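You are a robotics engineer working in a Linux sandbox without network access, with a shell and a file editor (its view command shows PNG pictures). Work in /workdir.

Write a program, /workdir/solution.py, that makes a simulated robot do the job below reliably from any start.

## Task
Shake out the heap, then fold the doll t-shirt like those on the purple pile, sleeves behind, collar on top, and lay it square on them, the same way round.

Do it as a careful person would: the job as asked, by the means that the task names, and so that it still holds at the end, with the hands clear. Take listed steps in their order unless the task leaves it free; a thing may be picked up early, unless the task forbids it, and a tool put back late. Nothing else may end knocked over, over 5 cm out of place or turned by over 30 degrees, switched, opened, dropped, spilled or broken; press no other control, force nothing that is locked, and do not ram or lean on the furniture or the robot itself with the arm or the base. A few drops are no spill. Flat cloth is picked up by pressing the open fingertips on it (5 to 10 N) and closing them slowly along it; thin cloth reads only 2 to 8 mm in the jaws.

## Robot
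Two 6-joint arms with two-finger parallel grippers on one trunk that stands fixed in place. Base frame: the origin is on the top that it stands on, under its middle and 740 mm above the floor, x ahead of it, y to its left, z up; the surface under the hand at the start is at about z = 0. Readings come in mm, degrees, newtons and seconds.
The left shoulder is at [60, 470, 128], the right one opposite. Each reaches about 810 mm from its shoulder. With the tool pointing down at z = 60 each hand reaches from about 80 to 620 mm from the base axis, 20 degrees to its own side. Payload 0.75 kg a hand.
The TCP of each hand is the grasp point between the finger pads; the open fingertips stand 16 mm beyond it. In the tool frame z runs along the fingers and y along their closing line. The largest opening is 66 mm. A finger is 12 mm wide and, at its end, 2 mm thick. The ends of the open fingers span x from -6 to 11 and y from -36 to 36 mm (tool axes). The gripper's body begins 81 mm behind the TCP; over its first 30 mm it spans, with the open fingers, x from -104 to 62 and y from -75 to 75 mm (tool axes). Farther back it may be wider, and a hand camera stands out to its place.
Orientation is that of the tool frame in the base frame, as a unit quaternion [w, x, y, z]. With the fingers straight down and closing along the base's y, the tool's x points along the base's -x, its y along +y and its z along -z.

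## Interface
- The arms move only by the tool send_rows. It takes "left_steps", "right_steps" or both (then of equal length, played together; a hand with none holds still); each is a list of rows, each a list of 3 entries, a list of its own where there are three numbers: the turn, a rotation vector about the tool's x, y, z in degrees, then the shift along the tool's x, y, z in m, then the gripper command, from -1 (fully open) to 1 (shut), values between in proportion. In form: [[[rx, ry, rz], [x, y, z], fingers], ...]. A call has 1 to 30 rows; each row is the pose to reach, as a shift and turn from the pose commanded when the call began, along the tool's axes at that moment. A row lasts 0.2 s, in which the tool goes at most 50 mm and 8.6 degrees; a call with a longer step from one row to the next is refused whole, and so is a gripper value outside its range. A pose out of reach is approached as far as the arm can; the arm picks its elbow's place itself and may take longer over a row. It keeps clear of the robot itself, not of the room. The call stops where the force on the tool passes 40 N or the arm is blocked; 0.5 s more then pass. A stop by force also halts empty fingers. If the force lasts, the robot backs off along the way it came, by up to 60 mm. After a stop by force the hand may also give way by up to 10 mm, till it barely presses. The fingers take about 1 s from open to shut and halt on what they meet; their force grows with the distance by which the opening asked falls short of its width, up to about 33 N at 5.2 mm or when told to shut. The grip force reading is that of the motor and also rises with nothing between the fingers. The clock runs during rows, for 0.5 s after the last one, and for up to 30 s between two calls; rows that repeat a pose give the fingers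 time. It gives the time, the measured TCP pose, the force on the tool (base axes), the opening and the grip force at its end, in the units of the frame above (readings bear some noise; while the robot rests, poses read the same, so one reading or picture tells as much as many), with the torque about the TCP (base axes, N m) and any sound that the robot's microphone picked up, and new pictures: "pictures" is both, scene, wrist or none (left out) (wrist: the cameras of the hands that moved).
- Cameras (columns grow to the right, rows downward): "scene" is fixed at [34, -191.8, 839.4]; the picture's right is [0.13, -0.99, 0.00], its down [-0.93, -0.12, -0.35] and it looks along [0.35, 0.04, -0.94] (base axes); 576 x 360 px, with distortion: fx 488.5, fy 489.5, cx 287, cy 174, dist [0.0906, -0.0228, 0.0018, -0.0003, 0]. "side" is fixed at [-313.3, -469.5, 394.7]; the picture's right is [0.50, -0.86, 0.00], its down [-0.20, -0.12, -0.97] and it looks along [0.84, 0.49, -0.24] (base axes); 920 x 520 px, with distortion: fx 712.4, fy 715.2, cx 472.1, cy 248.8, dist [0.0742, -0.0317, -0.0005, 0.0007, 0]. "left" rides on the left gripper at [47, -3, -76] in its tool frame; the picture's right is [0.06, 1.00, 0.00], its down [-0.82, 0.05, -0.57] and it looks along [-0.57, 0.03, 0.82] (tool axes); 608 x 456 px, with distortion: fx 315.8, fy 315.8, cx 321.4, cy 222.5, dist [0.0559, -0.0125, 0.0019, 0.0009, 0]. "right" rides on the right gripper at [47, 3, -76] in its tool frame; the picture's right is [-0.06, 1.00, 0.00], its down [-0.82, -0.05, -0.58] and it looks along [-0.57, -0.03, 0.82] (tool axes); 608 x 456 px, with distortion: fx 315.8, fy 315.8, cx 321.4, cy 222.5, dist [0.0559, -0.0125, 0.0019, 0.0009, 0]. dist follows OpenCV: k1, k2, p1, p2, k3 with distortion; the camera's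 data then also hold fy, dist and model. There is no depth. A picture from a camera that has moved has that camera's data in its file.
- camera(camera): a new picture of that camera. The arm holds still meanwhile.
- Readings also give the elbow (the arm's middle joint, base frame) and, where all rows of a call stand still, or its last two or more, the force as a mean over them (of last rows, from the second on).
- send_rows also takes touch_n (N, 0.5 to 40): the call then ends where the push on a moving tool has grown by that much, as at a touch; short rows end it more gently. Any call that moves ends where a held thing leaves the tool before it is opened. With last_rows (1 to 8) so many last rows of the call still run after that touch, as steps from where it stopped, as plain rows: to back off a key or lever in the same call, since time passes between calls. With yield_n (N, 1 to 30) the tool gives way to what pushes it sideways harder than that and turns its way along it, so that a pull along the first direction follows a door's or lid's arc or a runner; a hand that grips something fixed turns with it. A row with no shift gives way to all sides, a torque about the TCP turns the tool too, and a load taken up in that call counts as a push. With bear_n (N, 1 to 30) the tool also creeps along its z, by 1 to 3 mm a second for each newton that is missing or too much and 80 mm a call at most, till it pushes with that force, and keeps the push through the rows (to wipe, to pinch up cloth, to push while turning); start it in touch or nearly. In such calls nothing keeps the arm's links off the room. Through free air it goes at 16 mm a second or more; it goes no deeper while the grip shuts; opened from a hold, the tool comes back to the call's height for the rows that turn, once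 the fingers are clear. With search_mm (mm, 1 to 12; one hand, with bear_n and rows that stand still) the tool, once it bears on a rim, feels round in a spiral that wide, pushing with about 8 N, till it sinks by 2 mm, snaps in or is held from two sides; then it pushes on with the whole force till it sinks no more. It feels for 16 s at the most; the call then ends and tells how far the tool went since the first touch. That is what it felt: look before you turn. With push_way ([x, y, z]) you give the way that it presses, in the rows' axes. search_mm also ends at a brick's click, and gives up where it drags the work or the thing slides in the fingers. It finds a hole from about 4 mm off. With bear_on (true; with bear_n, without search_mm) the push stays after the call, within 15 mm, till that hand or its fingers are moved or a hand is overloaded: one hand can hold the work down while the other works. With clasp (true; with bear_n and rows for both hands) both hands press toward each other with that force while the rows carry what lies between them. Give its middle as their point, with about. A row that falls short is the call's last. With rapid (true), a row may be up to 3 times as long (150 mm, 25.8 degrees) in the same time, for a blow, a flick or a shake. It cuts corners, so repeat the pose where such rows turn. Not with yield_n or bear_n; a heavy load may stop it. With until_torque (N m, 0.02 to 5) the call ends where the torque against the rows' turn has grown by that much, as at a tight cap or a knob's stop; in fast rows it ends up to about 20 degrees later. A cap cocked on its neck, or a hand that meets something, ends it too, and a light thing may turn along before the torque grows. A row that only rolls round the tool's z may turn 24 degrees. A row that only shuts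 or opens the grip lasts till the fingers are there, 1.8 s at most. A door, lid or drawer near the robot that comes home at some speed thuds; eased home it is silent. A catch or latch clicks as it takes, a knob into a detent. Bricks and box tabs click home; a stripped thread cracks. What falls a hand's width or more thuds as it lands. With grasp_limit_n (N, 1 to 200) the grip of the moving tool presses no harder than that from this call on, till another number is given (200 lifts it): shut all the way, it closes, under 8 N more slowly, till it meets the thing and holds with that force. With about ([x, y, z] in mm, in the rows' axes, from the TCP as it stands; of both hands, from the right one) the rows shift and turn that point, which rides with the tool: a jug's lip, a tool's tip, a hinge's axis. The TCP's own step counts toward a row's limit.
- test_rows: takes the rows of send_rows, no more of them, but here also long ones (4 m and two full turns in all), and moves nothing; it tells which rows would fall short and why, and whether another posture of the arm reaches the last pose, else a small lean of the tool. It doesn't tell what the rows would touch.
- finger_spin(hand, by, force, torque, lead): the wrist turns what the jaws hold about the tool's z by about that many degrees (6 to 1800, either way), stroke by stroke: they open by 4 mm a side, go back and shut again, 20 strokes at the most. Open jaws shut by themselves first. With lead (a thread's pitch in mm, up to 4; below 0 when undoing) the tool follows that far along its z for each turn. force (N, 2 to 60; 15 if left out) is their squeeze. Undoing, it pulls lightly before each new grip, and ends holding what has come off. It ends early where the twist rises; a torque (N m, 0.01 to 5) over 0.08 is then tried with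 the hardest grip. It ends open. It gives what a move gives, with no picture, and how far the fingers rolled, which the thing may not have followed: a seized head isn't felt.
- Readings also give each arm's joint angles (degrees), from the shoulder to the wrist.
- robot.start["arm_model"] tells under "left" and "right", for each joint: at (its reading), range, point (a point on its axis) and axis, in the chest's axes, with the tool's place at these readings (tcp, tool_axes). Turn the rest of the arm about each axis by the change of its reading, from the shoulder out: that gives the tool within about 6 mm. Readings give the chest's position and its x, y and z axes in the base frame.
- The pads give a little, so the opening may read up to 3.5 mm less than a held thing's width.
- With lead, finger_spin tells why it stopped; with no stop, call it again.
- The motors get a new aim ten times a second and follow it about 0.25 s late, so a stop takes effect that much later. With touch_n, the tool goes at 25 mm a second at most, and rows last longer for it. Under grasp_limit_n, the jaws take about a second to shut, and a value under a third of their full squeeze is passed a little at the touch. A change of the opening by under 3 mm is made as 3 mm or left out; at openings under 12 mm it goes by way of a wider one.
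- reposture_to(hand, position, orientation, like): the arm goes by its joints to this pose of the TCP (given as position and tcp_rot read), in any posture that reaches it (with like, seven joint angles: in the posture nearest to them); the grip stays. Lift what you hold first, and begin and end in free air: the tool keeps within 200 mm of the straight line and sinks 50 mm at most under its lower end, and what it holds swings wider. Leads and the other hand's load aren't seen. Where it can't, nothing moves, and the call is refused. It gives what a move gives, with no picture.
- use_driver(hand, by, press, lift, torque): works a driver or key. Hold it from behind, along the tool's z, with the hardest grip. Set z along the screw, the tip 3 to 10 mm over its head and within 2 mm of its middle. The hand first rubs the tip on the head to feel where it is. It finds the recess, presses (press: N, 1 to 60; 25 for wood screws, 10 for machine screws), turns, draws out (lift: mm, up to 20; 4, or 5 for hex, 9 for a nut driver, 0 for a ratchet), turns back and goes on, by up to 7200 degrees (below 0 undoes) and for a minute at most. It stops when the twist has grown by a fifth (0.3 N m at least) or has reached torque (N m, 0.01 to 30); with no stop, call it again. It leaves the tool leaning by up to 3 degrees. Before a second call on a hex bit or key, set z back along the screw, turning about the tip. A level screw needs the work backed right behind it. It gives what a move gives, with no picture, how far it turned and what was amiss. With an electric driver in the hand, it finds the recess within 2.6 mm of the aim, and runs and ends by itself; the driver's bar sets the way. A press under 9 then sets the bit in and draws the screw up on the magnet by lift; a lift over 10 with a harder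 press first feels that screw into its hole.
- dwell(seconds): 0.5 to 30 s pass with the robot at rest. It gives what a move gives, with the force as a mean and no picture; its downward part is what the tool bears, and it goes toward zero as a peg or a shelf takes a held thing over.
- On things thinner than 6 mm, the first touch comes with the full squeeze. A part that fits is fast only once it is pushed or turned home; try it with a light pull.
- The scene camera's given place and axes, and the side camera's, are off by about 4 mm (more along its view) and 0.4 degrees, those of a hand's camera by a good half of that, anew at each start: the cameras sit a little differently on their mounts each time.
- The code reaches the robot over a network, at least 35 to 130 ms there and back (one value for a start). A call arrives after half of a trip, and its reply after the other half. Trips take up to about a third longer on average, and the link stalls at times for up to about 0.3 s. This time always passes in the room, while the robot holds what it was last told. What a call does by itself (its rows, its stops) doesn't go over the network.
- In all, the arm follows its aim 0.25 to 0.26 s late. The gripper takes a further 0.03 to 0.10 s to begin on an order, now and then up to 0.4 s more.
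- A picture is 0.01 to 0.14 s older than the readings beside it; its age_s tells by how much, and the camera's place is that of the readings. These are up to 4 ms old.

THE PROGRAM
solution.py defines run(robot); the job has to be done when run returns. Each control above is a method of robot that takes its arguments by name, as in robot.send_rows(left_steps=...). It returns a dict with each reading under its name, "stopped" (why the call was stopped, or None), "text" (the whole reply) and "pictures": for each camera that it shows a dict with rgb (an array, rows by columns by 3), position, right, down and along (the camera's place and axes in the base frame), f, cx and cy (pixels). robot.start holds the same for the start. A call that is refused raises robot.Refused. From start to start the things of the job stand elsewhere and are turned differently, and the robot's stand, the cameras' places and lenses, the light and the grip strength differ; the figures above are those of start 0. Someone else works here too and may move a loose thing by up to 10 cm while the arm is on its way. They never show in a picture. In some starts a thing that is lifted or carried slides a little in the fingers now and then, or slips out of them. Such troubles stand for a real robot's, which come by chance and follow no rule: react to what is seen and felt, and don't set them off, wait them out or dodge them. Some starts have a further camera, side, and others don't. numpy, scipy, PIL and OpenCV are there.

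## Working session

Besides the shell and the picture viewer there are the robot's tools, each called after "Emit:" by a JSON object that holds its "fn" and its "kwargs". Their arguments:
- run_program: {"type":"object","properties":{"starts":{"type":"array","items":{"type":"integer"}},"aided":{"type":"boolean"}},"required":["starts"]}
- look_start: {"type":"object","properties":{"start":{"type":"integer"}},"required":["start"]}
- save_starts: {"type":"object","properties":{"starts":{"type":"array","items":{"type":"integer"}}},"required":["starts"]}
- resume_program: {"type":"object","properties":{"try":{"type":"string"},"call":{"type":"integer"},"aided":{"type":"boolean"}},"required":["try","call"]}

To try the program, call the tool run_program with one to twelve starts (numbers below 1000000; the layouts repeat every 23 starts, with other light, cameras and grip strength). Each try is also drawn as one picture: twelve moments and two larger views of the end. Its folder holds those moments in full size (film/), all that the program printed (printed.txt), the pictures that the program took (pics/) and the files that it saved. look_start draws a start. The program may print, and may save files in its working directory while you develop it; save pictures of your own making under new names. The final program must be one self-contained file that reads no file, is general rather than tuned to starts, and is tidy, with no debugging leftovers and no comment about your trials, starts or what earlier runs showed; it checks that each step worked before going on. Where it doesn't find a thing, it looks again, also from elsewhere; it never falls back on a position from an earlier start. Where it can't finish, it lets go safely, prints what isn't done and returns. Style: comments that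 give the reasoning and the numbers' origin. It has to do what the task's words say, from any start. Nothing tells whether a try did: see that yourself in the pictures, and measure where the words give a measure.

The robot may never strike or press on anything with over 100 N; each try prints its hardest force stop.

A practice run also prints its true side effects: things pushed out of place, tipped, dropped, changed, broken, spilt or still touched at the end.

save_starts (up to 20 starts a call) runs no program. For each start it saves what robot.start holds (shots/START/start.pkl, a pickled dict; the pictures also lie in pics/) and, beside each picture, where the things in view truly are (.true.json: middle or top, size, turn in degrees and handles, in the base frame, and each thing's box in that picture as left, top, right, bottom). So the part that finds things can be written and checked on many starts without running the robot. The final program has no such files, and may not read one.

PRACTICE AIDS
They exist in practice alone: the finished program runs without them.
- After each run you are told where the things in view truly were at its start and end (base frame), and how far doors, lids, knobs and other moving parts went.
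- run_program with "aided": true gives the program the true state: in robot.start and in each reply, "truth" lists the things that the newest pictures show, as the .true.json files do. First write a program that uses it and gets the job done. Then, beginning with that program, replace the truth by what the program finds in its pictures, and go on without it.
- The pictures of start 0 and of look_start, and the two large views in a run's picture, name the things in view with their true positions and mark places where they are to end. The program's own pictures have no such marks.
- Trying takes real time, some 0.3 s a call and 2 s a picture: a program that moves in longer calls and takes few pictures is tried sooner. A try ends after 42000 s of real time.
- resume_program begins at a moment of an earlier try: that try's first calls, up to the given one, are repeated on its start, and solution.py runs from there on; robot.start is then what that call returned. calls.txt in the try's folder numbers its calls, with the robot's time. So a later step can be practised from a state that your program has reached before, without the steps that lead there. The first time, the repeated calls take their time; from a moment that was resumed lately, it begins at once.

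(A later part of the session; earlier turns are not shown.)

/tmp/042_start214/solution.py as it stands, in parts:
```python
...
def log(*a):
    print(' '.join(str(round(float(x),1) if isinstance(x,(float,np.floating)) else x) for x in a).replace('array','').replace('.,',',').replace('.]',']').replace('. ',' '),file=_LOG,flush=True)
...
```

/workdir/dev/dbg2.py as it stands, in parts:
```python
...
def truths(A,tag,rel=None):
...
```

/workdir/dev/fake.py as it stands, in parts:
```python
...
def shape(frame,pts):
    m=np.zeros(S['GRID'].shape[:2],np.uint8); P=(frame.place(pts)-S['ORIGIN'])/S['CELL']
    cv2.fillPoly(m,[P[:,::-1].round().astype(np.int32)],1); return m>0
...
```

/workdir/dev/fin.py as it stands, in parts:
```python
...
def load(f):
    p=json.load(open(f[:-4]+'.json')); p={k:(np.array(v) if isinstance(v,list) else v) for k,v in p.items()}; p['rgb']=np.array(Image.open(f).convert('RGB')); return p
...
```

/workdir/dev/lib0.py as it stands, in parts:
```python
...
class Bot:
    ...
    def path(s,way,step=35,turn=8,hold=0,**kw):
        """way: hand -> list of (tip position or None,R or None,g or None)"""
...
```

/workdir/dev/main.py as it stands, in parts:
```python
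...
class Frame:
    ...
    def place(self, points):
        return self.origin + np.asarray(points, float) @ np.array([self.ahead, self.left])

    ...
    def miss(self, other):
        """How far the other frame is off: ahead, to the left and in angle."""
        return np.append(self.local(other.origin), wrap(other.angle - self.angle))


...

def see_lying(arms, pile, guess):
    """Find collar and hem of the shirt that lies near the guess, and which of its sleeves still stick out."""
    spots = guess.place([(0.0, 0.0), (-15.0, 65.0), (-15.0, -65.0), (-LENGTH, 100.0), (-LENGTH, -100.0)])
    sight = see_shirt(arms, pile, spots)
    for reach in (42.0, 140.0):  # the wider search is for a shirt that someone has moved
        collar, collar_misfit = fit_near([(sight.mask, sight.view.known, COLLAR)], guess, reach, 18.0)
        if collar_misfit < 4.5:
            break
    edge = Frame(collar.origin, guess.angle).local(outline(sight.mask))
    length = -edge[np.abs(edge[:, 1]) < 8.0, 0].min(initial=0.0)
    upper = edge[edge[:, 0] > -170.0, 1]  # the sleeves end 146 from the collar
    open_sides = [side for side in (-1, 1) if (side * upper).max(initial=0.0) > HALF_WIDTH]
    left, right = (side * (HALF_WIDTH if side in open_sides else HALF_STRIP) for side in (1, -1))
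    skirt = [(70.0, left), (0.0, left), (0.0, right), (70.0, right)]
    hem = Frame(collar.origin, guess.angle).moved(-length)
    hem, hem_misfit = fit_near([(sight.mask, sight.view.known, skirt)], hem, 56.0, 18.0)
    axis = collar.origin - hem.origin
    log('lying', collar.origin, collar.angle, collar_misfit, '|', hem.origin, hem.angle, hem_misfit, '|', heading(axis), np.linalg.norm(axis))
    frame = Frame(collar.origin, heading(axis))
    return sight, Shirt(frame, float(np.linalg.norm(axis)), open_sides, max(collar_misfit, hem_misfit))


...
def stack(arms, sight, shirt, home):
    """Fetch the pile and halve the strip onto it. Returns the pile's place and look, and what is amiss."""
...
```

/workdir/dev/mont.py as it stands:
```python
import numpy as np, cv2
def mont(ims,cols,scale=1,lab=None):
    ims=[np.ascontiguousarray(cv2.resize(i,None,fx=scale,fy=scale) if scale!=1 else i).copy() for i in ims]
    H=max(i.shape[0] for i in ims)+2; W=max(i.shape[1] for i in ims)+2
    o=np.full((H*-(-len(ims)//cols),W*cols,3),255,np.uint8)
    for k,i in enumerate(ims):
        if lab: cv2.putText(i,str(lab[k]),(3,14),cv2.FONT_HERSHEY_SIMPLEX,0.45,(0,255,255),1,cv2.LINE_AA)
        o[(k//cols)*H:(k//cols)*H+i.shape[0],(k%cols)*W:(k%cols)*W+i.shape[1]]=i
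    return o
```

View /workdir/view/a.png

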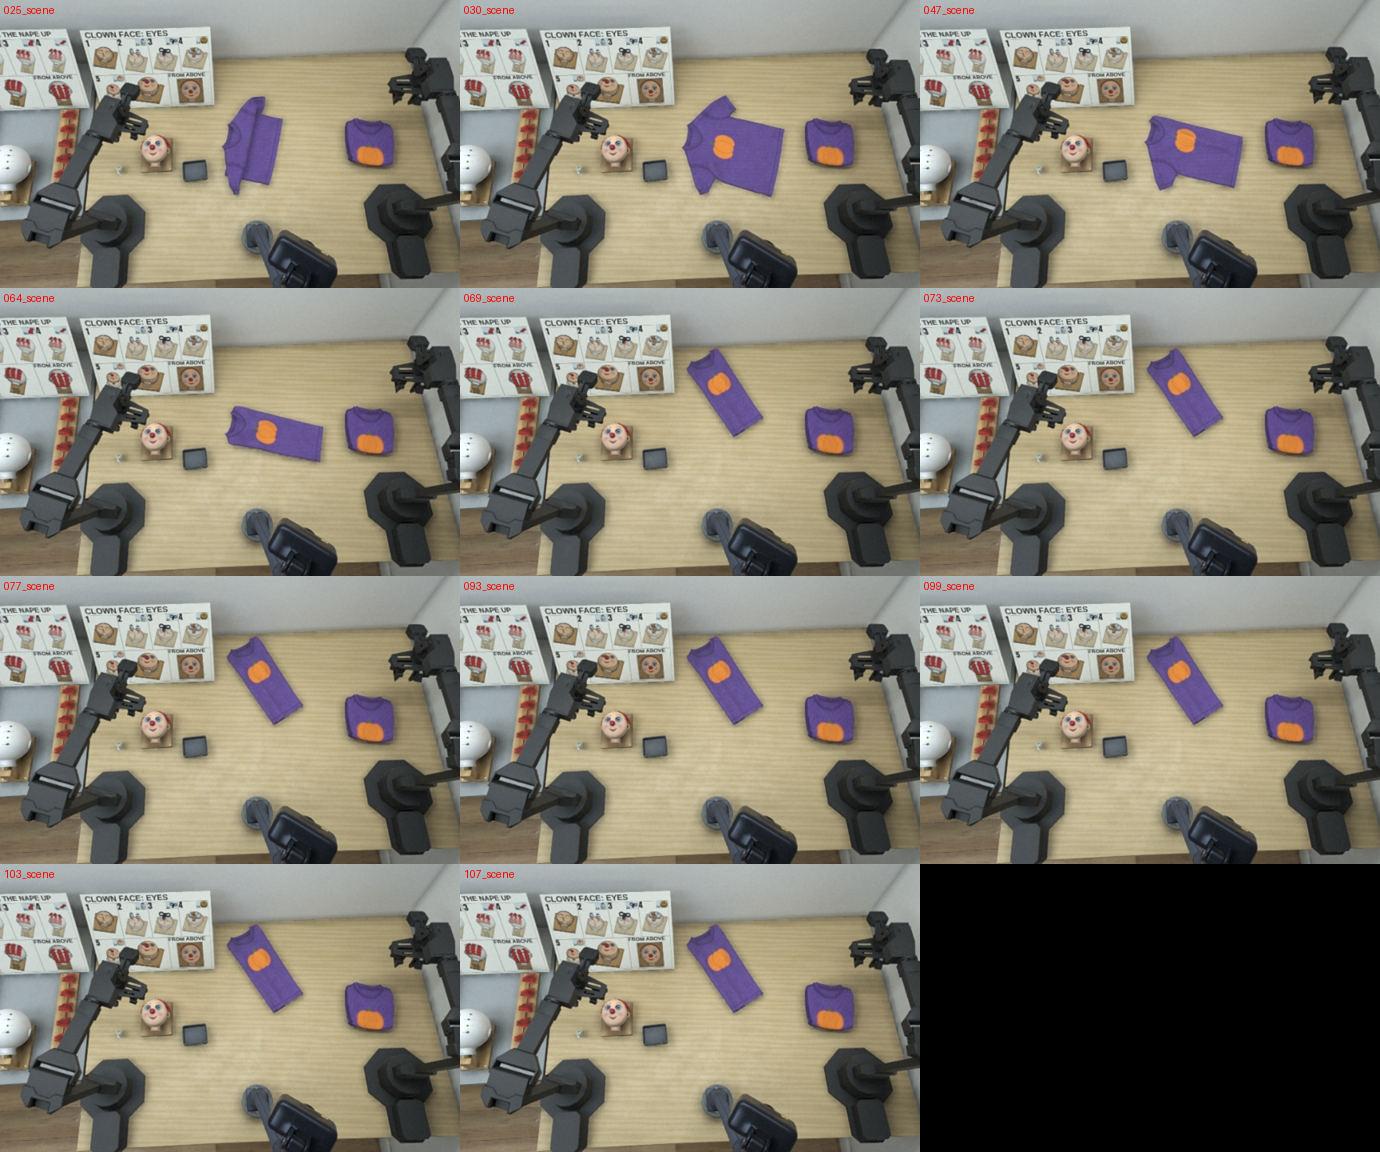

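```bash
cd /workdir; cat dev/fin.py; cat dev/mk.py; cat dev/ed.py; ls dev/*.py | tr '\n' ' '
```

```text
"""end views of a final-build run: the last picture that shows the stack, rectified in its fitted frame"""
import sys,glob,json,numpy as np,cv2
from PIL import Image
sys.path.insert(0,'/workdir/dev'); from mont import mont
S={}; exec(open('/workdir/dev/main.py').read().replace('#DEBUG','def log(*a): pass'),S)
def load(f):
    p=json.load(open(f[:-4]+'.json')); p={k:(np.array(v) if isinstance(v,list) else v) for k,v in p.items()}; p['rgb']=np.array(Image.open(f).convert('RGB')); return p
def rect(p,fr,z,half=135,res=0.8):
    a=np.arange(half,-half,-res); pts=fr.place(np.stack(np.meshgrid(a,a,indexing='ij'),-1))
    u,v=S['project'](p,np.dstack([pts,np.full(pts.shape[:2],z)])); im=cv2.remap(p['rgb'],u,v,cv2.INTER_CUBIC)[...,::-1].copy()
    for m,c in ((0,(0,255,0)),(25,(0,0,255))):
        for s in (-1,1):
            im[int((half+s*(89+m))/res),::5]=c; im[::5,int((half+s*(81.5+m))/res)]=c
    return im
if __name__=='__main__':
    run=sys.argv[1]; ims=[];lab=[]
    for item in sys.argv[3:]:
        n,x,y,a=item.split(','); fr=S['Frame']((float(x),float(y)),float(a)+90)
        fs=[f for f in sorted(glob.glob(f'/workdir/runs/{run}_start{n}/pics/*.png')) if 'side' not in f]
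        ims.append(rect(load(fs[-1]),fr,52.0)); lab.append(n+' '+fs[-1].split('/')[-1][:-4])
    cv2.imwrite('/workdir/view/a.png',mont(ims,int(sys.argv[2]),1,lab))
import sys,re,ast
s=open('/workdir/dev/main.py').read()
if sys.argv[1]=='dev': s=s.replace('#DEBUG\n',open('/workdir/dev/dbg2.py').read())
else: s=''.join(l for l in s.replace('\n#DEBUG\n','').splitlines(True) if not re.match(r'\s*(log|rep|snap|audit|note|truths)\(',l))
for extra in sys.argv[2:]: s+='\n\n'+open(f'/workdir/dev/{extra}.py').read()
ast.parse(s); open('/workdir/solution.py','w').write(s); print(len(s.splitlines()),'lines')
p='/workdir/dev/main.py'; s=open(p).read()
def sub(a,b):
    global s
    assert s.count(a)==1,(s.count(a),a)
    s=s.replace(a,b)
def save(): open(p,'w').write(s)
dev/a27.py dev/cmp.py dev/colfit.py dev/core.py dev/core_old.py dev/cover.py dev/dbg.py dev/dbg2.py dev/diverge.py dev/dry.py dev/e1.py dev/e2.py dev/e3.py dev/e4.py dev/e5.py dev/e6.py dev/e7.py dev/e8.py dev/e9.py dev/e_halve.py dev/e_halve2.py dev/e_var.py dev/ed.py dev/edit42.py dev/edit43.py dev/endrel.py dev/ends.py dev/endside.py dev/endv.py dev/extra.py dev/f1.py dev/f3.py dev/f4.py dev/f7.py dev/f8.py dev/f9.py dev/fake.py dev/fillt.py dev/fin.py dev/final_060.py dev/flare.py dev/gauge.py dev/geo.py dev/halves.py dev/heapedge.py dev/hemtrace.py dev/job.py dev/job_014.py dev/laid.py dev/lay3.py dev/leaf.py dev/level.py dev/lib0.py dev/list.py dev/looks.py dev/main.py dev/main_031.py dev/main_032.py dev/main_036.py dev/main_037.py dev/main_038.py dev/main_039.py dev/main_040.py dev/main_041.py dev/main_042.py dev/main_043.py dev/main_044.py dev/main_046.py dev/main_047.py dev/main_056.py dev/main_060.py dev/main_new.py dev/mid.py dev/mids.py dev/mk.py dev/mont.py dev/mont2.py dev/moved.py dev/p1.py dev/pics.py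 dev/probe.py dev/push.py dev/rear.py dev/seen.py dev/sheet.py dev/shoulder.py dev/show.py dev/side0.py dev/sides.py dev/sidesw.py dev/stages.py dev/sym.py dev/t1.py dev/t2.py dev/t3.py dev/t4.py dev/t5.py dev/t6.py dev/tail.py dev/tops.py dev/topu.py dev/topv.py dev/trace.py dev/tracecmp.py dev/unroll.py dev/waist.py dev/widths.py dev/x1.py dev/x2.py dev/x3.py dev/x4.py dev/x5.py dev/x6.py dev/x7.py dev/x8.py dev/x9.py 
```

```bash
cd /workdir; cat > dev/lying.py <<'E'
"""replay see_lying on a saved scene picture: python3 dev/lying.py runfolder pic pilex,piley,ang gx,gy,ga"""
import sys,numpy as np,cv2
sys.path.insert(0,'/workdir/dev')
from fin import load
np.set_printoptions(precision=1,suppress=True)
S={}; exec(open('/workdir/dev/main.py').read().replace('#DEBUG','def log(*a): print(*a)\ndef truths(*a): pass'),S)
F=S['Frame']
def fr(s): x,y,a=map(float,s.split(',')); return F((x,y),a)
class A:
    def __init__(s,p): s.p=p
    def picture(s,c): return s.p
S['park']=lambda *a,**k:None
S['fill_in']=lambda *a,**k:None
p=load(f'/workdir/runs/{sys.argv[1]}/pics/{sys.argv[2]}.png')
sight,shirt=S['see_lying'](A(p),fr(sys.argv[3]),fr(sys.argv[4]))
print(shirt.frame.origin,shirt.frame.angle,shirt[1:], 'miss',S['RUNWAY'].miss(shirt.frame))
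v=sight.view
im=np.zeros(v.cloth.shape+(3,),np.uint8); im[v.wood]=(120,160,190); im[v.cloth]=(0,0,255); im[v.purple]=(160,60,100); im[v.orange]=(0,140,255)
o=((S['outline'](sight.mask)-S['ORIGIN'])/2).astype(int); im[o[:,0],o[:,1]]=(255,255,255)
c=((shirt.frame.place(S['COLLAR']+[(-shirt.length,0)])-S['ORIGIN'])/2).astype(int); im[np.clip(c[:,0],0,369),c[:,1]]=(0,255,0)
cv2.imwrite('/workdir/view/a.png',cv2.resize(im[::-1,::-1],None,fx=2,fy=2,interpolation=cv2.INTER_NEAREST))
E
for p in 073 093 099 107 069; do python3 dev/lying.py 060_start316 ${p}_scene 350,-420,0 656,12,27; done
```

```text
lying [652.7  12.5] 31.0 4.194753683530367 | [ 344.5 -144.8] 32.0 3.809992410518505 | 27.036384439914183 346.03789506860966
[652.7  12.5] 27.036384439914173 (346.03789506860966, [], 4.194753683530367) miss [-2.7  1.9  0. ]
lying [652.7  12.5] 31.0 4.472869066091684 | [ 346.  -144.8] 32.0 3.8323294674908674 | 27.149732440718616 344.6685435097962
[652.7  12.5] 27.149732440718623 (344.6685435097962, [], 4.472869066091684) miss [-2.7  1.9  0.1]
lying [652.7  12.5] 31.0 4.2420998353224535 | [ 344.5 -144.8] 32.0 3.8028146337579796 | 27.036388009854587 346.003946124874
[652.7  12.5] 27.03638800985459 (346.003946124874, [], 4.2420998353224535) miss [-2.7  1.9  0. ]
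lying [652.7  12.5] 31.0 4.302922927416288 | [ 346.  -144.8] 32.0 3.803388719205503 | 27.149732440718616 344.6685435097962
[652.7  12.5] 27.149732440718623 (344.6685435097962, [], 4.302922927416288) miss [-2.7  1.9  0.1]
lying [736.5 -87.2] 34.0 3.784376914684589 | [ 706.5 -149.5] 3.0 4.0 | 64.27647765384074 69.23346363827781
[736.5 -87.2] 64.27647765384074 (69.23346363827781, [1], 4.0) miss [  26.7 -124.9   37.3]
```

View /workdir/view/a.png

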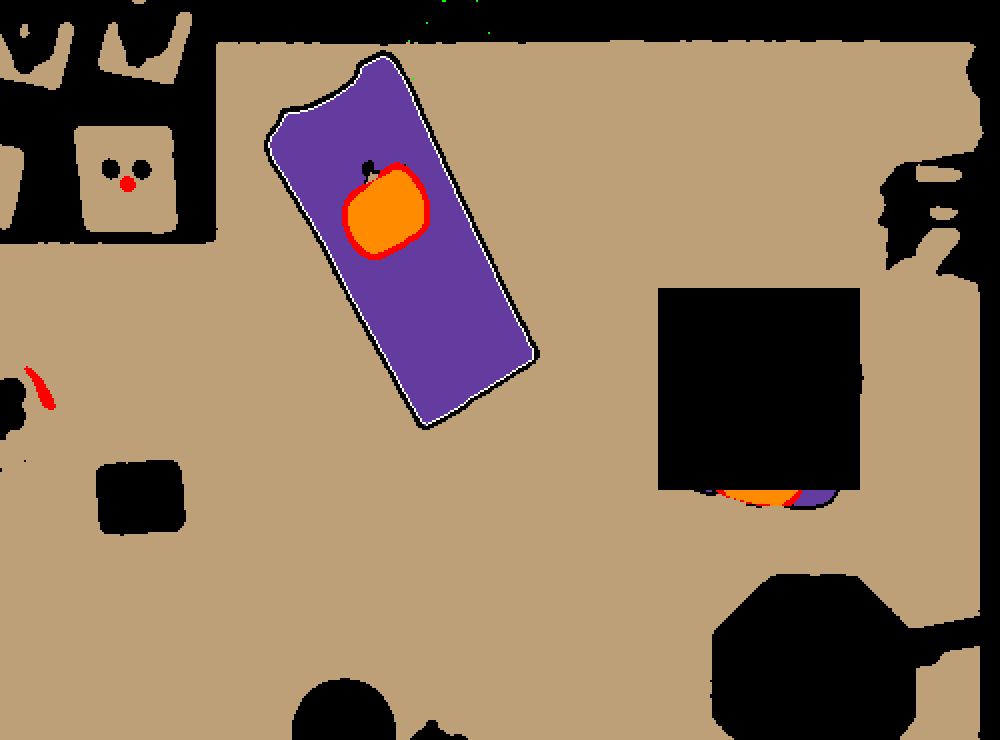

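```bash
cd /workdir; ls runs/060_start319/pics/*.png | xargs -n1 basename | tr '\n' ' '; ls runs/060_start319/film;  ls runs/060_start312/pics/*.png | xargs -n1 basename | tr '\n' ' '; cat dev/mont2.py; cat dev/unroll.py; cat dev/hemtrace.py
```

```text
000_left.png 000_right.png 000_scene.png 000_side.png 002_scene.png 004_scene.png 006_left.png 007_right.png 025_scene.png 030_scene.png 035_scene.png 037_right.png 054_scene.png 056_left.png 057_right.png 070_scene.png 075_scene.png 077_scene.png 086_scene.png 095_scene.png 097_right.png 103_left.png 104_right.png 110_left.png 111_right.png 118_left.png 119_right.png 125_right.png 134_scene.png 138_scene.png 146_scene.png 156_scene.png 164_scene.png 170_scene.png 00_0s.png
01_19s.png
02_48s.png
03_68s.png
04_91s.png
05_110s.png
06_131s.png
07_159s.png
08_189s.png
09_223s.png
10_257s.png
11_287s.png
000_left.png 000_right.png 000_scene.png 000_side.png 002_scene.png 004_scene.png 006_left.png 007_right.png 024_scene.png 029_scene.png 031_left.png 032_right.png 046_scene.png 048_left.png 049_right.png 063_scene.png 070_scene.png 072_left.png 076_scene.png 086_scene.png 095_scene.png 097_right.png 103_left.png 104_right.png 110_left.png 111_right.png 118_left.png 119_right.png 125_left.png 134_scene.png 138_scene.png 145_scene.png 153_scene.png 163_scene.png import sys,glob
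from PIL import Image,ImageDraw
d,cols=sys.argv[1],int(sys.argv[2]); names=sys.argv[3:]
fs=[f'runs/{d}/pics/{n}.png' for n in names]
W,H=460,288
o=Image.new('RGB',(cols*W,-(-len(fs)//cols)*H))
for k,f in enumerate(fs):
    im=Image.open(f).convert('RGB').resize((W,H)); ImageDraw.Draw(im).text((4,4),names[k],fill=(255,0,0)); o.paste(im,((k%cols)*W,(k//cols)*H))
o.save('view/a.png')
"""unroll.py runs : true hem corners (lateral) before the halving and as laid"""
import sys,glob,re,ast,numpy as np
num=lambda s:[float(x) for x in re.findall(r'-?\d+\.?\d*',s)]
for run in sys.argv[1:]:
    rows=[]
    for d in sorted(glob.glob(f'/workdir/runs/{run}_start*')):
        try: L=open(d+'/log.txt').read().split('\n')
        except: continue
        k=[i for i,l in enumerate(L) if l.startswith('LAID')]
        if not k: continue
        look=[l for l in L[:k[0]] if l.startswith('LOOK oc')][-1]; ly=[l for l in L[:k[0]] if l.startswith('lying')][-1]
        oc=np.array(ast.literal_eval(look.split('oc ')[1].split(' neck')[0]))[:,:2]; neck=np.array(ast.literal_eval(look.split('neck ')[1].split(' open')[0]))[:2]
        a=np.radians(num(ly.split('|')[2])[0]); left=np.array([-np.sin(a),np.cos(a)])
        g0=(oc[0]-oc[1])@left; l=L[k[0]]
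        if "{'name'" in l:
            t=ast.literal_eval(l[l.index('{'):]); p=num([x for x in L[:k[0]] if x.startswith('PILE [')][-1]); a=np.radians(p[2]); R=np.array([[np.cos(a),np.sin(a)],[-np.sin(a),np.cos(a)]])
            o,c=((np.array(t[q])[:,:2]-p[:2])@R.T for q in('own_corners','corners'))
        else: o,c=(np.array(ast.literal_eval(l.split(u)[1].split(v)[0]))[:,:2] for u,v in((' oc ',' neck'),(' corners ',' oc')))
        fy=c[np.argsort(c[:,0])[:2],1].mean()
        rows.append((int(d.split('start')[1]),g0,o[0,1]-o[1,1],o[0,1]-fy,o[1,1]-fy,o[0,0],o[1,0]))
    if not rows: continue
    r=np.array(rows); print(run,'gap before %.0f±%.0f after %.0f±%.0f | left %.0f±%.0f right %.0f±%.0f'%(r[:,1].mean(),r[:,1].std(),r[:,2].mean(),r[:,2].std(),r[:,3].mean(),r[:,3].std(),r[:,4].mean(),r[:,4].std()))
    print('   ',' '.join('%d:%.0f>%.0f(%.0f,%.0f)'%tuple(x[:5]) for x in r))
"""hemtrace.py runs : believed hem pinch, true hem gap after each step"""
import sys,glob,re,ast,numpy as np
num=lambda s:[float(x) for x in re.findall(r'-?\d+\.?\d*',s)]
R=[]
for run in sys.argv[1:]:
    for d in sorted(glob.glob(f'/workdir/runs/{run}_start*')):
        try: L=open(d+'/log.txt').read().split('\n')
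        except: continue
        fr=[i for i,l in enumerate(L) if l.startswith(' from')]
        if len(fr)!=2: continue
        def oc(i,back=False):
            rng=range(i,0,-1) if back else range(i,len(L))
            j=next(j for j in rng if L[j].startswith('LOOK oc')); return np.array(ast.literal_eval(L[j].split('oc ')[1].split(' neck')[0]))[:2,:2]
        def w(i): return [float(x) for x in re.findall(r'w=([\d.]+)',next(L[j] for j in range(i,0,-1) if L[j].startswith('pinch') and ' r ' in L[j]))][-1]
        try:
            b=next(i for i,l in enumerate(L) if l.startswith(' band'))
            o0,o1,o2,o3=oc(fr[0],True),oc(fr[0]),oc(fr[1]),oc(b,True)
        except StopIteration: continue
        a=np.radians(num([l for l in L[:fr[0]] if l.startswith('lying')][-1].split('|')[2])[0]); left=np.array([-np.sin(a),np.cos(a)])
        a=np.radians(num([l for l in L[:b] if l.startswith('lying')][-1].split('|')[2])[0]); l3=np.array([-np.sin(a),np.cos(a)])
        g=[(o[0]-o[1])@left for o in (o0,o1,o2)]+[(o3[0]-o3[1])@l3]
        cR,cL=-num(L[fr[0]])[3],num(L[fr[1]])[3]
        R.append([cR,cL,*g,w(fr[0]),w(fr[1])])
        print(run,d.split('start')[1],'pinch R %.0f L %.0f | gap %.0f %.0f %.0f %.0f | w %.1f %.1f'%tuple(R[-1]),'| flapR %.0f flapL %.0f'%((g[0]-g[1])/2,(g[1]-g[2])/2))
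R=np.array(R); print(R.mean(0).round(1),R.std(0).round(1))
fR,fL=(R[:,2]-R[:,3])/2,(R[:,3]-R[:,4])/2
print('flap R',fR.mean().round(1),fR.std().round(1),np.corrcoef(fR,R[:,0])[0,1].round(2),np.corrcoef(fR,R[:,6])[0,1].round(2),'flap L',fL.mean().round(1),fL.std().round(1),np.corrcoef(fL,R[:,1])[0,1].round(2),np.corrcoef(fL,R[:,7])[0,1].round(2),'turn',(R[:,5]-R[:,4]).mean().round(1),(R[:,5]-R[:,4]).std().round(1))
```

View /workdir/runs/060_start319/film.png

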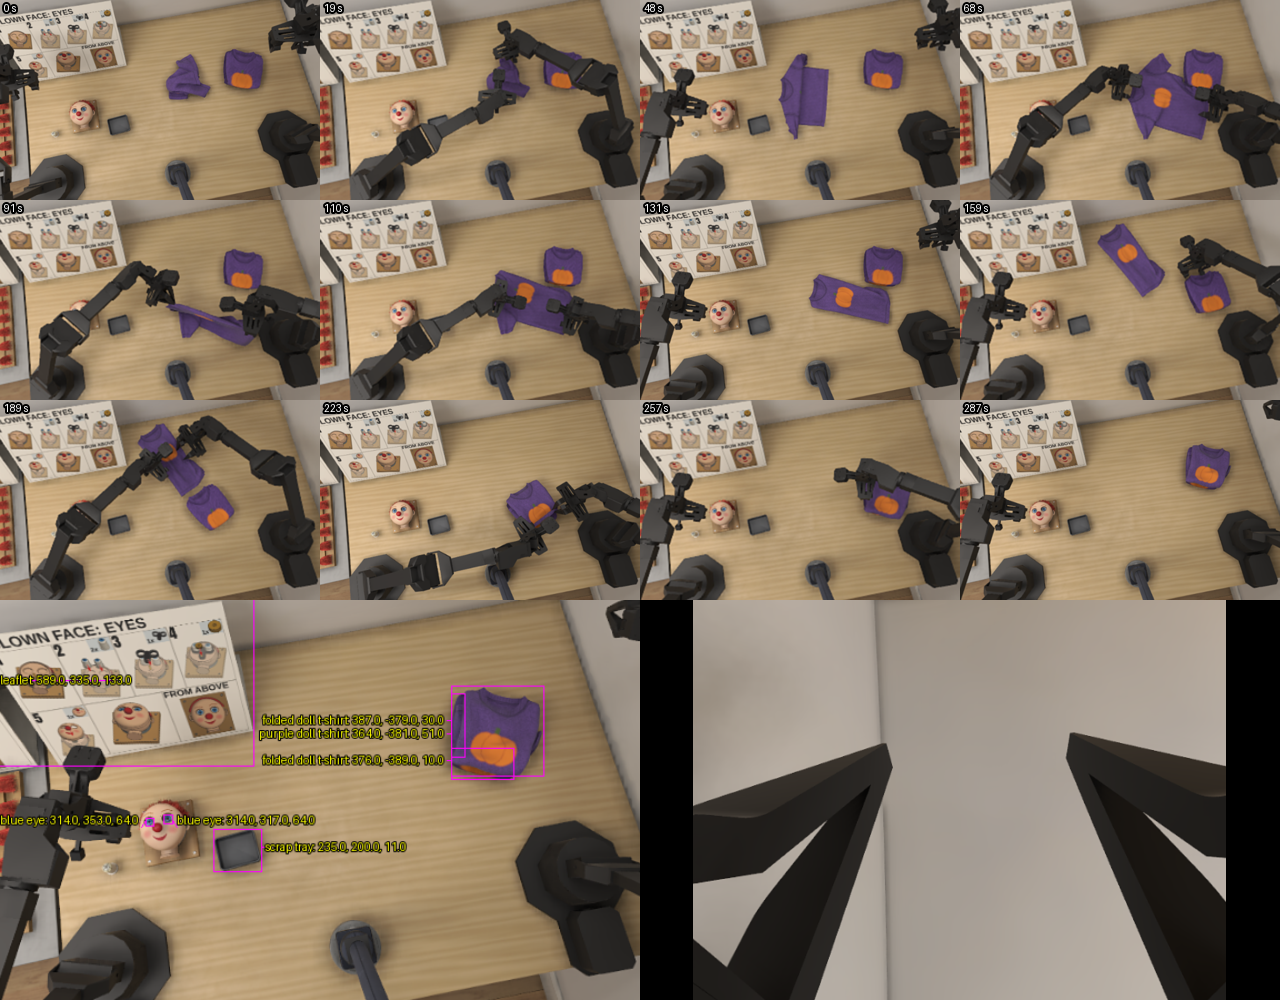

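```bash
cd /workdir; cat > dev/rv.py <<'E'
"""rectified crops: rv.py cols res run:pic:x,y,ang,z,halfA,halfL ..."""
import sys,numpy as np,cv2
sys.path.insert(0,'/workdir/dev')
from fin import load,S
from mont import mont
cols,res=int(sys.argv[1]),float(sys.argv[2]); ims=[];lab=[]
for it in sys.argv[3:]:
    run,pic,g=it.split(':'); x,y,a,z,ha,hl=map(float,g.split(','))
    p=load(f'/workdir/runs/{run}/pics/{pic}.png'); fr=S['Frame']((x,y),a)
    pts=fr.place(np.stack(np.meshgrid(np.arange(ha,-ha,-res),np.arange(hl,-hl,-res),indexing='ij'),-1))
    u,v=S['project'](p,np.dstack([pts,np.full(pts.shape[:2],z)])); im=cv2.remap(p['rgb'],u,v,cv2.INTER_CUBIC)[...,::-1].astype(float)
    ims.append(np.clip(im*1.35,0,255).astype(np.uint8)); lab.append(run[-3:]+' '+pic)
cv2.imwrite('/workdir/view/a.png',mont(ims,cols,1,lab))
E
G=302,-75,75,5,215,200; R=505,-65,27,5,215,200
python3 dev/rv.py 5 1.25 060_start319:030_scene:$G 060_start319:035_scene:$G 060_start319:054_scene:$G 060_start319:070_scene:$G 060_start319:075_scene:$R 060_start312:024_scene:$G 060_start312:029_scene:$G 060_start312:046_scene:$G 060_start312:063_scene:$G 060_start312:076_scene:$R
```

```text
(no output)
```

View /workdir/view/a.png

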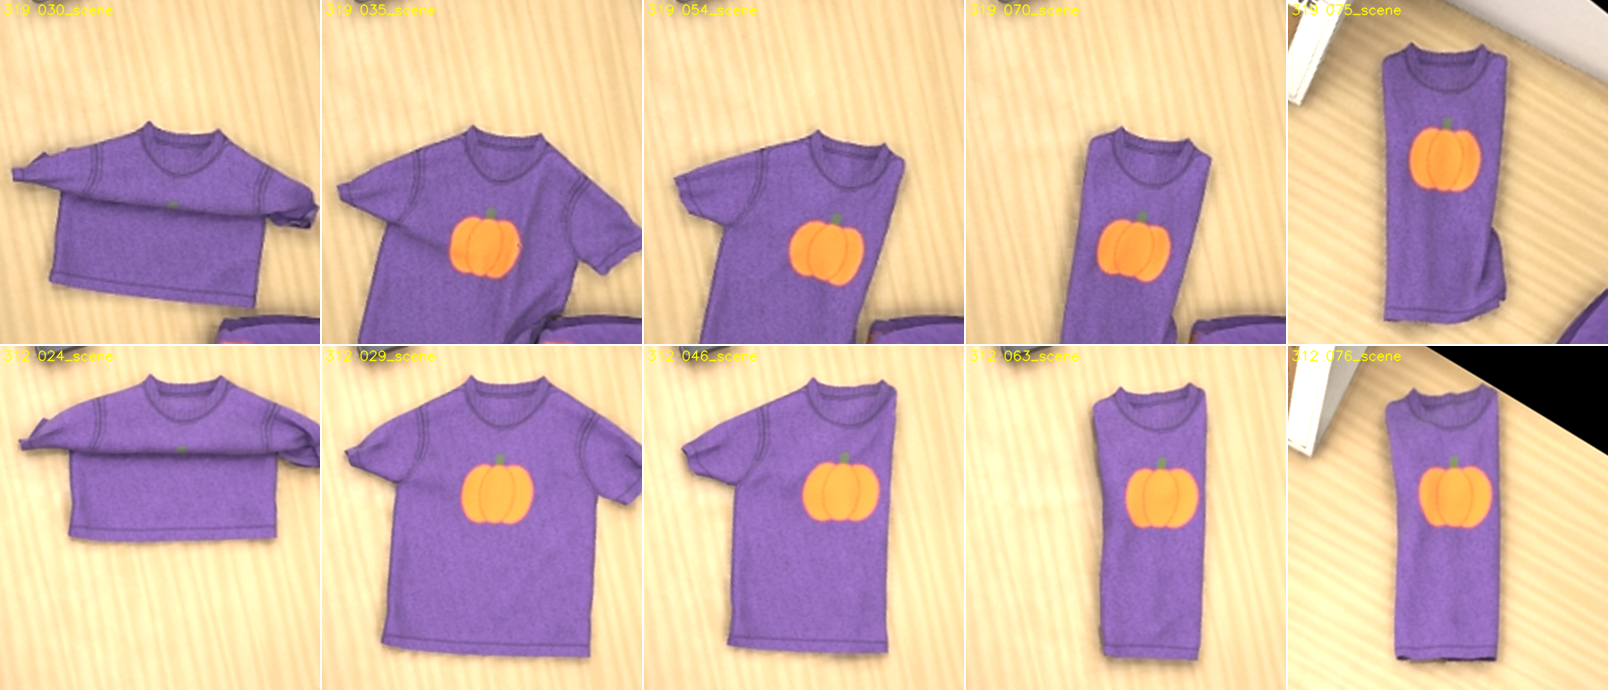

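```bash
cd /workdir; G=290,-110,75,5,260,230; python3 dev/rv.py 5 1.5 060_start319:004_scene:$G 060_start319:025_scene:$G 060_start319:030_scene:$G 060_start319:035_scene:$G 060_start319:054_scene:$G; sed -n 18,40p runs/060_start319/calls.txt; python3 dev/lying.py 060_start319 025_scene 380,-385,0 345,98,75;  cp view/a.png view/b.png;  python3 dev/rv.py 5 1.5 060_start319:004_scene:$G 060_start319:025_scene:$G 060_start319:030_scene:$G 060_start319:035_scene:$G 060_start319:054_scene:$G; cat runs/060_start319/pics/025_scene.json | head -30
```

```text
18 47.6 s send_rows
19 47.7 s camera
20 51.7 s send_rows
21 56.0 s send_rows
22 59.8 s send_rows
23 60.0 s camera
24 64.1 s send_rows
25 68.4 s send_rows
26 72.5 s send_rows
27 72.7 s camera
28 76.8 s send_rows
29 76.9 s camera
30 77.8 s send_rows
31 78.7 s send_rows
32 81.1 s send_rows
33 84.1 s send_rows
34 88.2 s send_rows
35 91.2 s send_rows
36 94.8 s send_rows
37 96.3 s send_rows
38 97.6 s send_rows
39 102.1 s send_rows
40 103.2 s send_rows
lying [371.  102.5] 75.0 2.3048306611868052 | [298.9 -97.1] 73.0 2.464281971638019 | 70.12753252410917 212.2003894872322
[371.  102.5] 70.12753252410917 (212.2003894872322, [-1, 1], 2.464281971638019) miss [-212.9  210.    43.1]
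{"position": [75.8, 68.8, 1083.8], "right": [-0.1919, -0.9814, 0.0], "down": [-0.9556, 0.1868, -0.228], "along": [0.2237, -0.0437, -0.9737], "f": 454.4, "cx": 287.0, "cy": 174.0, "fy": 455.3, "dist": [0.0906, -0.0228, 0.0018, -0.0003, 0], "model": "radial", "age_s": 0.115}
```

View /workdir/view/a.png

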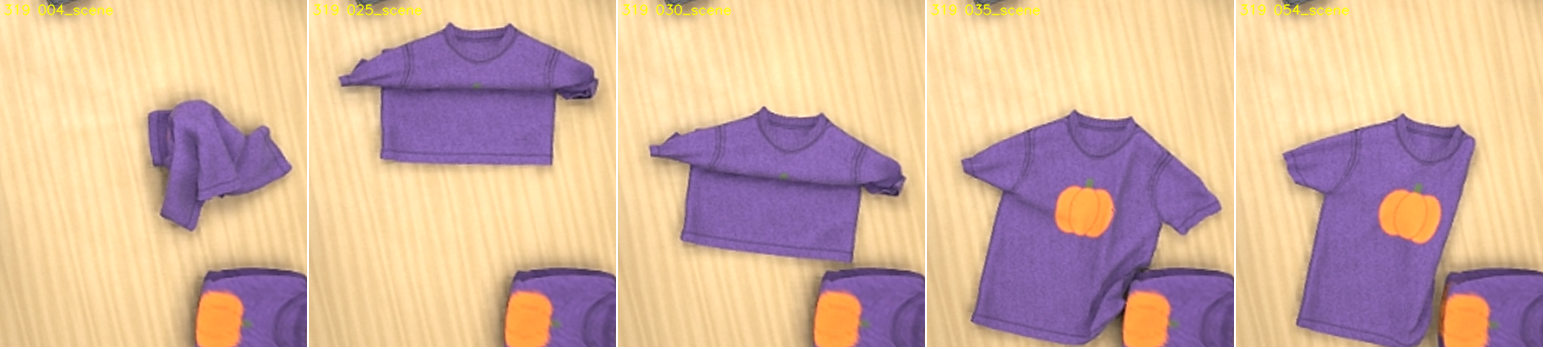

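```bash
cd /workdir; cat > dev/wipes.py <<'E'
import sys,glob,re,numpy as np
num=lambda s:[float(x) for x in re.findall(r'-?\d+\.?\d*',s)]
R=[]
for d in sorted(glob.glob('/workdir/runs/0[3-6]*_start*')):
    try: L=open(d+'/log.txt').read().split('\n')
    except: continue
    ly=[(i,num(l)) for i,l in enumerate(L) if l.startswith('lying')]
    ly=[(i,v) for i,v in ly if len(v)==10]
    if len(ly)<2 or ly[0][1][9]>300: continue
    a,b=ly[0][1],ly[1][1]; u=np.array([np.cos(np.radians(a[8])),np.sin(np.radians(a[8]))])
    S=np.array([np.cos(np.radians(75)),np.sin(np.radians(75))])
    R.append((d.split('/')[-1],(np.array(a[:2])-[345,98])@S,(np.array(b[:2])-a[:2])@u,a[9],b[9],a[3],b[3],ly[-1][1][3],ly[-1][1][7]))
r=np.array([x[1:] for x in R]); print(len(r)); np.set_printoptions(precision=1,suppress=True)
print('ahead0 shift len0 len1 mis0 mis1 misLast hemLast')
for q in (0,2,10,50,90,98,100): print(q,np.percentile(r,q,axis=0))
for x in R:
    if x[2]<-10 or x[4]<322: print(x[0],np.array(x[1:]))
E
python3 dev/wipes.py; cat dev/shoulder.py; grep -h "^ from\|^ offset\|^ grasp" runs/056_start303/log.txt | cut -c1-200
```

```text
178
ahead0 shift len0 len1 mis0 mis1 misLast hemLast
0 [-19.4 -18.3 179.2 157.7   1.3   1.4   1.4   1.4]
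2 [-13.5  -6.7 192.9 335.6   1.6   1.5   1.7   1.7]
10 [ -9.2  -4.7 199.9 344.    1.8   1.7   2.    1.9]
50 [  2.3  -1.8 210.1 349.2   2.2   2.    2.6   2.8]
90 [ 13.3   0.4 220.  351.9   2.7   2.5   3.3   4.5]
98 [ 19.4   2.  226.2 353.8   3.5   3.1   3.8   6.5]
100 [ 26.9   2.8 231.  354.7   4.    3.4   4.8   7.1]
045_start252 [ -8.3  -0.4 197.  157.7   2.    3.3   3.3   4.6]
048_start309 [ 11.5 -18.3 197.4 333.6   3.5   2.6   4.    4.3]
052_start310 [ -0.4  -4.8 189.  190.3   2.1   2.1   2.3   6.2]
054_start310 [-10.6  -0.3 185.3 184.2   2.    2.1   2.1   6.3]
"""shoulder.py run:start ... : the collar end after each tuck and on the runway (dev log)"""
import sys,glob,re
sys.path.insert(0,'/workdir/dev')
from geo import *; from mont import mont
from fake import S
num=lambda s:[float(x) for x in re.findall(r'-?\d+\.?\d*',s)]
ims=[];lab=[]; res=1.1
for a in sys.argv[1:]:
    run,s=a.split(':'); d=f'/workdir/runs/{run}_start{s}'; sc=sorted(glob.glob(d+'/pics/*_scene.png')); L=open(d+'/log.txt').read().split('\n')
    ly=[num(l) for l in L if l.startswith('lying')]
    for k in range(len(ly)-3,len(ly)):
        F=S['Frame'](ly[k][:2],ly[k][8]); pic=load_pic(sc[k+3]); x,y=np.meshgrid(np.arange(20,-360,-res),np.arange(125,-125,-res),indexing='ij')
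        uv=project(pic,np.dstack([F.place(np.stack([x,y],-1)),np.full(x.shape,8.)])).astype(np.float32)
        im=cv2.remap(pic['rgb'],uv[...,0],uv[...,1],cv2.INTER_CUBIC)[:,:,::-1]; im=(255*(im/255.)**.7).astype(np.uint8).copy()
        for v in (-81,81): im[::5,int((125-v)/res)]=(0,255,0)
        ims.append(im); lab.append(s)
cv2.imwrite('/workdir/view/a.png',mont(ims,9,1,lab))
 grasp [('left', ([ 232, -104]), -16, ([14, -4])), ('right', ([ 394, -202]), 14, ([0, 0]))]
 offset left [10  8] 94.9
 offset right [ 4 -0] 98.1
 grasp [('left', ([418,  27]), -107, ([-1, -5])), ('right', ([ 328, -254]), 73, ([1, 5]))]
 offset left [4 2] 100.0
 offset right [2 2] 99.7
 from [-42 -68] [-337  -66]
 grasp [('left', ([295,  58]), -108, ([-2, -5])), ('right', ([ 218, -223]), 72, ([2, 5]))]
 offset left [2 6] 99.8
 offset right [-0  2] 99.9
 from [-46  75] [-337   63]
 grasp [('left', ([473, -37]), -64, ([ 16, -31])), ('right', ([ 494, -115]), -64, ([-9, 18]))]
 offset right [2 2] 92.2
```

```bash
cd /workdir; ls /tmp/bash_jobs.*/ | wc -l; ls -t /tmp/bash_jobs.*/ | head -3; ls /tmp/bash_jobs.*/$(ls -t /tmp/bash_jobs.*/ | sed -n 12p); grep -l "fin.py 060" /tmp/bash_jobs.*/*/* 2>/dev/null | head; cat dev/endrel.py; grep -h "^LAID\|^END\|^TOP\|^OVER\|^STEER\|^HELD\|^ band" runs/056_start303/log.txt | cut -c1-420; cat dev/dbg2.py
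```

```text
1
cb624ab67af7
cb624ab67af7
"""endrel.py run... : true packet against the true pile shirts: when held, laid and at the end"""
import sys,glob,re,numpy as np
n=lambda s:[float(x) for x in re.findall(r'-?\d+\.?\d*',s)]
for run in sys.argv[1:]:
  for d in sorted(glob.glob(f'/workdir/runs/{run}_start*')):
    L=open(d+'/log.txt').read().split('\n'); out=d.split('start')[1]
    m=[i for i,l in enumerate(L) if l.startswith('MID')]
    if not m: continue
    m=m[-1]; out+=' mid '+re.sub(r'[(),]| +(?= )','',L[m+1][11:] if 'true rel' in L[m+1] else '')
    for tag in ('LAID','END'):
        l=[l for l in L if l.startswith(tag)]
        if not l or "{'name'" in l[0][:12]: out+=f' | {tag} -'; continue
        l=l[0]; c,neck,ce=(np.array(eval(l[l.index(a)+len(a):l.index(b)])) for a,b in (('corners ',' oc'),(' neck ',' centre'),(' centre ',' top')))
        c=np.array(sorted(c[:,:2].tolist(),key=lambda q:(q[0]>0,q[1])))
        low=n(l[l.index('lower'):l.index('corners')])
        out+=f' | {tag} c {ce[0,:2]} fold {c[:2,0].mean():.0f} {c[:2,1]} sh {c[2:,1]} neck {neck[0,:2]} low {np.array(low).astype(int)}'
    print(re.sub(r' +',' ',out).replace('[ ','['))
 band -66.7 66.7 grips [ 1 40] [ -3 -43] mid -1.2 z 8.0 6.7 closed [([-1, 35]), ([ -1, -41])]
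STEER [103   7   6] 2.1 -1.9
HELD pile [ 236 -194] 26.0 lower [([ 9, -4,  0])] corners [[-43, 72, 71], [-68, -83, 58], [76, -91, 49], [77, 80, 46]] oc [[93, 19, 43], [48, -80, 47], [60, -12, 46], [38, -25, 50]] neck [[91, -4, 42]] centre [[2, -13, 57]] top 104.0 {'lies_open': 0.29}
TOP [82  4  3] 2.8 [ -96 -104] [99 82] in [ 229 -200] 21.5
LAID {'name': 'purple doll t-shirt', 'centre': [231.0, -214.0, 51.0], 'corners': [[142.0, -162.0, 62.0], [180.0, -307.0, 55.0], [329.0, -261.0, 42.0], [261.0, -97.0, 50.0]], 'top_z': 74.0, 'own_corners': [[302.0, -147.0, 45.0], [302.0, -256.0, 44.0], [285.0, -189.0, 46.0], [270.0, -210.0, 50.0]], 'lies_open': 0.31, 'neck': [310.0, -169.0, 44.0]}
OVER -7.2
TOP [83 -0  0] 3.0 [ -95 -100] [99 86] in [ 229 -200] 21.5
LAID {'name': 'purple doll t-shirt', 'centre': [230.0, -212.0, 50.0], 'corners': [[137.0, -162.0, 57.0], [181.0, -306.0, 56.0], [330.0, -255.0, 44.0], [257.0, -92.0, 50.0]], 'top_z': 70.0, 'own_corners': [[301.0, -145.0, 46.0], [302.0, -256.0, 44.0], [285.0, -188.0, 46.0], [270.0, -204.0, 50.0]], 'lies_open': 0.32, 'neck': [307.0, -162.0, 45.0]}
END pile [ 361 -480] -12.0 lower [([ 1, -9, -2])] corners [[-101, -79, 52], [57, -97, 45], [61, 82, 48], [-78, 68, 57]] oc [[80, 15, 45], [33, -86, 43], [48, -17, 46], [26, -25, 50]] neck [[78, -3, 45]] centre [[-13, -15, 50]] top 71.0 {'lies_open': 0.32}
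np.set_printoptions(precision=0,suppress=True,linewidth=220)
_LOG=open('log.txt','w')
def log(*a):
    print(' '.join(str(round(float(x),1) if isinstance(x,(float,np.floating)) else x) for x in a).replace('array','').replace('.,',',').replace('.]',']').replace('. ',' '),file=_LOG,flush=True)
def things(A):
    T=A.reading.get('truth') or []
    return T.get('things',T) if isinstance(T,dict) else T
def truths(A,tag,rel=None):
    T=things(A)
    P=sorted([t for t in T if 'folded' in t['name']],key=lambda t:-t['centre'][2]); P=[Frame(t['centre'][:2],t['yaw']+90) for t in P]
    if tag==' rel':
        if rel is not None and P: log('  true rel',[rel.miss(p) for p in P])
        return
    for t in T:
        if 'purple' in t['name']:
            if tag=='LOOK': log(tag,'oc',np.array(t['own_corners']).astype(int).tolist(),'neck',np.array(t['neck']).astype(int).tolist(),'open',t['lies_open']*100,'top',t['top_z'])
            elif P:
                f=P[0]; L=lambda q:np.c_[f.local(np.array(q)[:,:2]),np.array(q)[:,2]].round().astype(int).tolist()
                log(tag,'pile',f.origin,f.angle,'lower',[f.miss(p) for p in P[1:]],'corners',L(t['corners']),'oc',L(t['own_corners']),'neck',L([t['neck']]),'centre',L([t['centre']]),'top',t['top_z'],{k:v for k,v in t.items() if k not in('name','centre','corners','top_z','own_corners','neck','box')})
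            else: log(tag,t)
def rep(A,tag,hands=('left','right')):
    s=f"{tag} t={A.reading['time']:.1f}"
    for h in hands:
        p=A.measured(h).tip; s+=f" | {h[0]} {p.round().astype(int)} e={(p-A.pose[h].tip).round().astype(int)} w={A.width(h)}"
    log(s)
def snap(A,cam='side'):
    if cam in A.robot.start['pictures']: A.picture(cam)
def note(reply):
    for l in reply['text'].split('\n'):
        if l.strip() and not l.startswith(('time','left_','right_','chest','pictures','left joints','right joints','stops so')): log('   TEXT',l[:60],np.array(reply.get('right_contact_force',0)),np.array(reply.get('right_position',0)))
def audit(A,rows):
    n=len(next(iter(rows.values())))
    P=[{h:rows[h][k] if h in rows else A.pose[h] for h in HANDS} for k in range(n)]
    c=[clearance(p['left'],p['right']) for p in P]; k=int(np.argmin(c))
    if c[k]<20: log('   NEAR',c[k],P[k]['left'].tip,P[k]['right'].tip)
    for h in rows:
        for name,f,lim in (('STRAIN',lambda p:strain(h,p),3),('ROOM',lambda p:-room(h,p),-2),('ROLL',lambda p:abs(wrist_angles(h,p)[1]),155)):
            p=max(rows[h],key=f)
            if f(p)>lim: log('   '+name,h,f(p),p.tip,p.yaw,p.lean)
PILES=[(313,-485,22),(398,-467,-22),(263,-432,6),(301,-444,8),(339,-481,-14),(325,-430,-2),(392,-432,-15),(437,-415,38),(375,-488,-17),(410,-411,29),(377,-479,-22),(390,-464,-21),(347,-470,11),(430,-455,25),(405,-473,-30),(336,-401,6),(386,-427,-27),(312,-421,-8),(418,-426,10),(444,-480,28),(371,-375,-20),(393,-377,-19),(307,-406,24)]
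```

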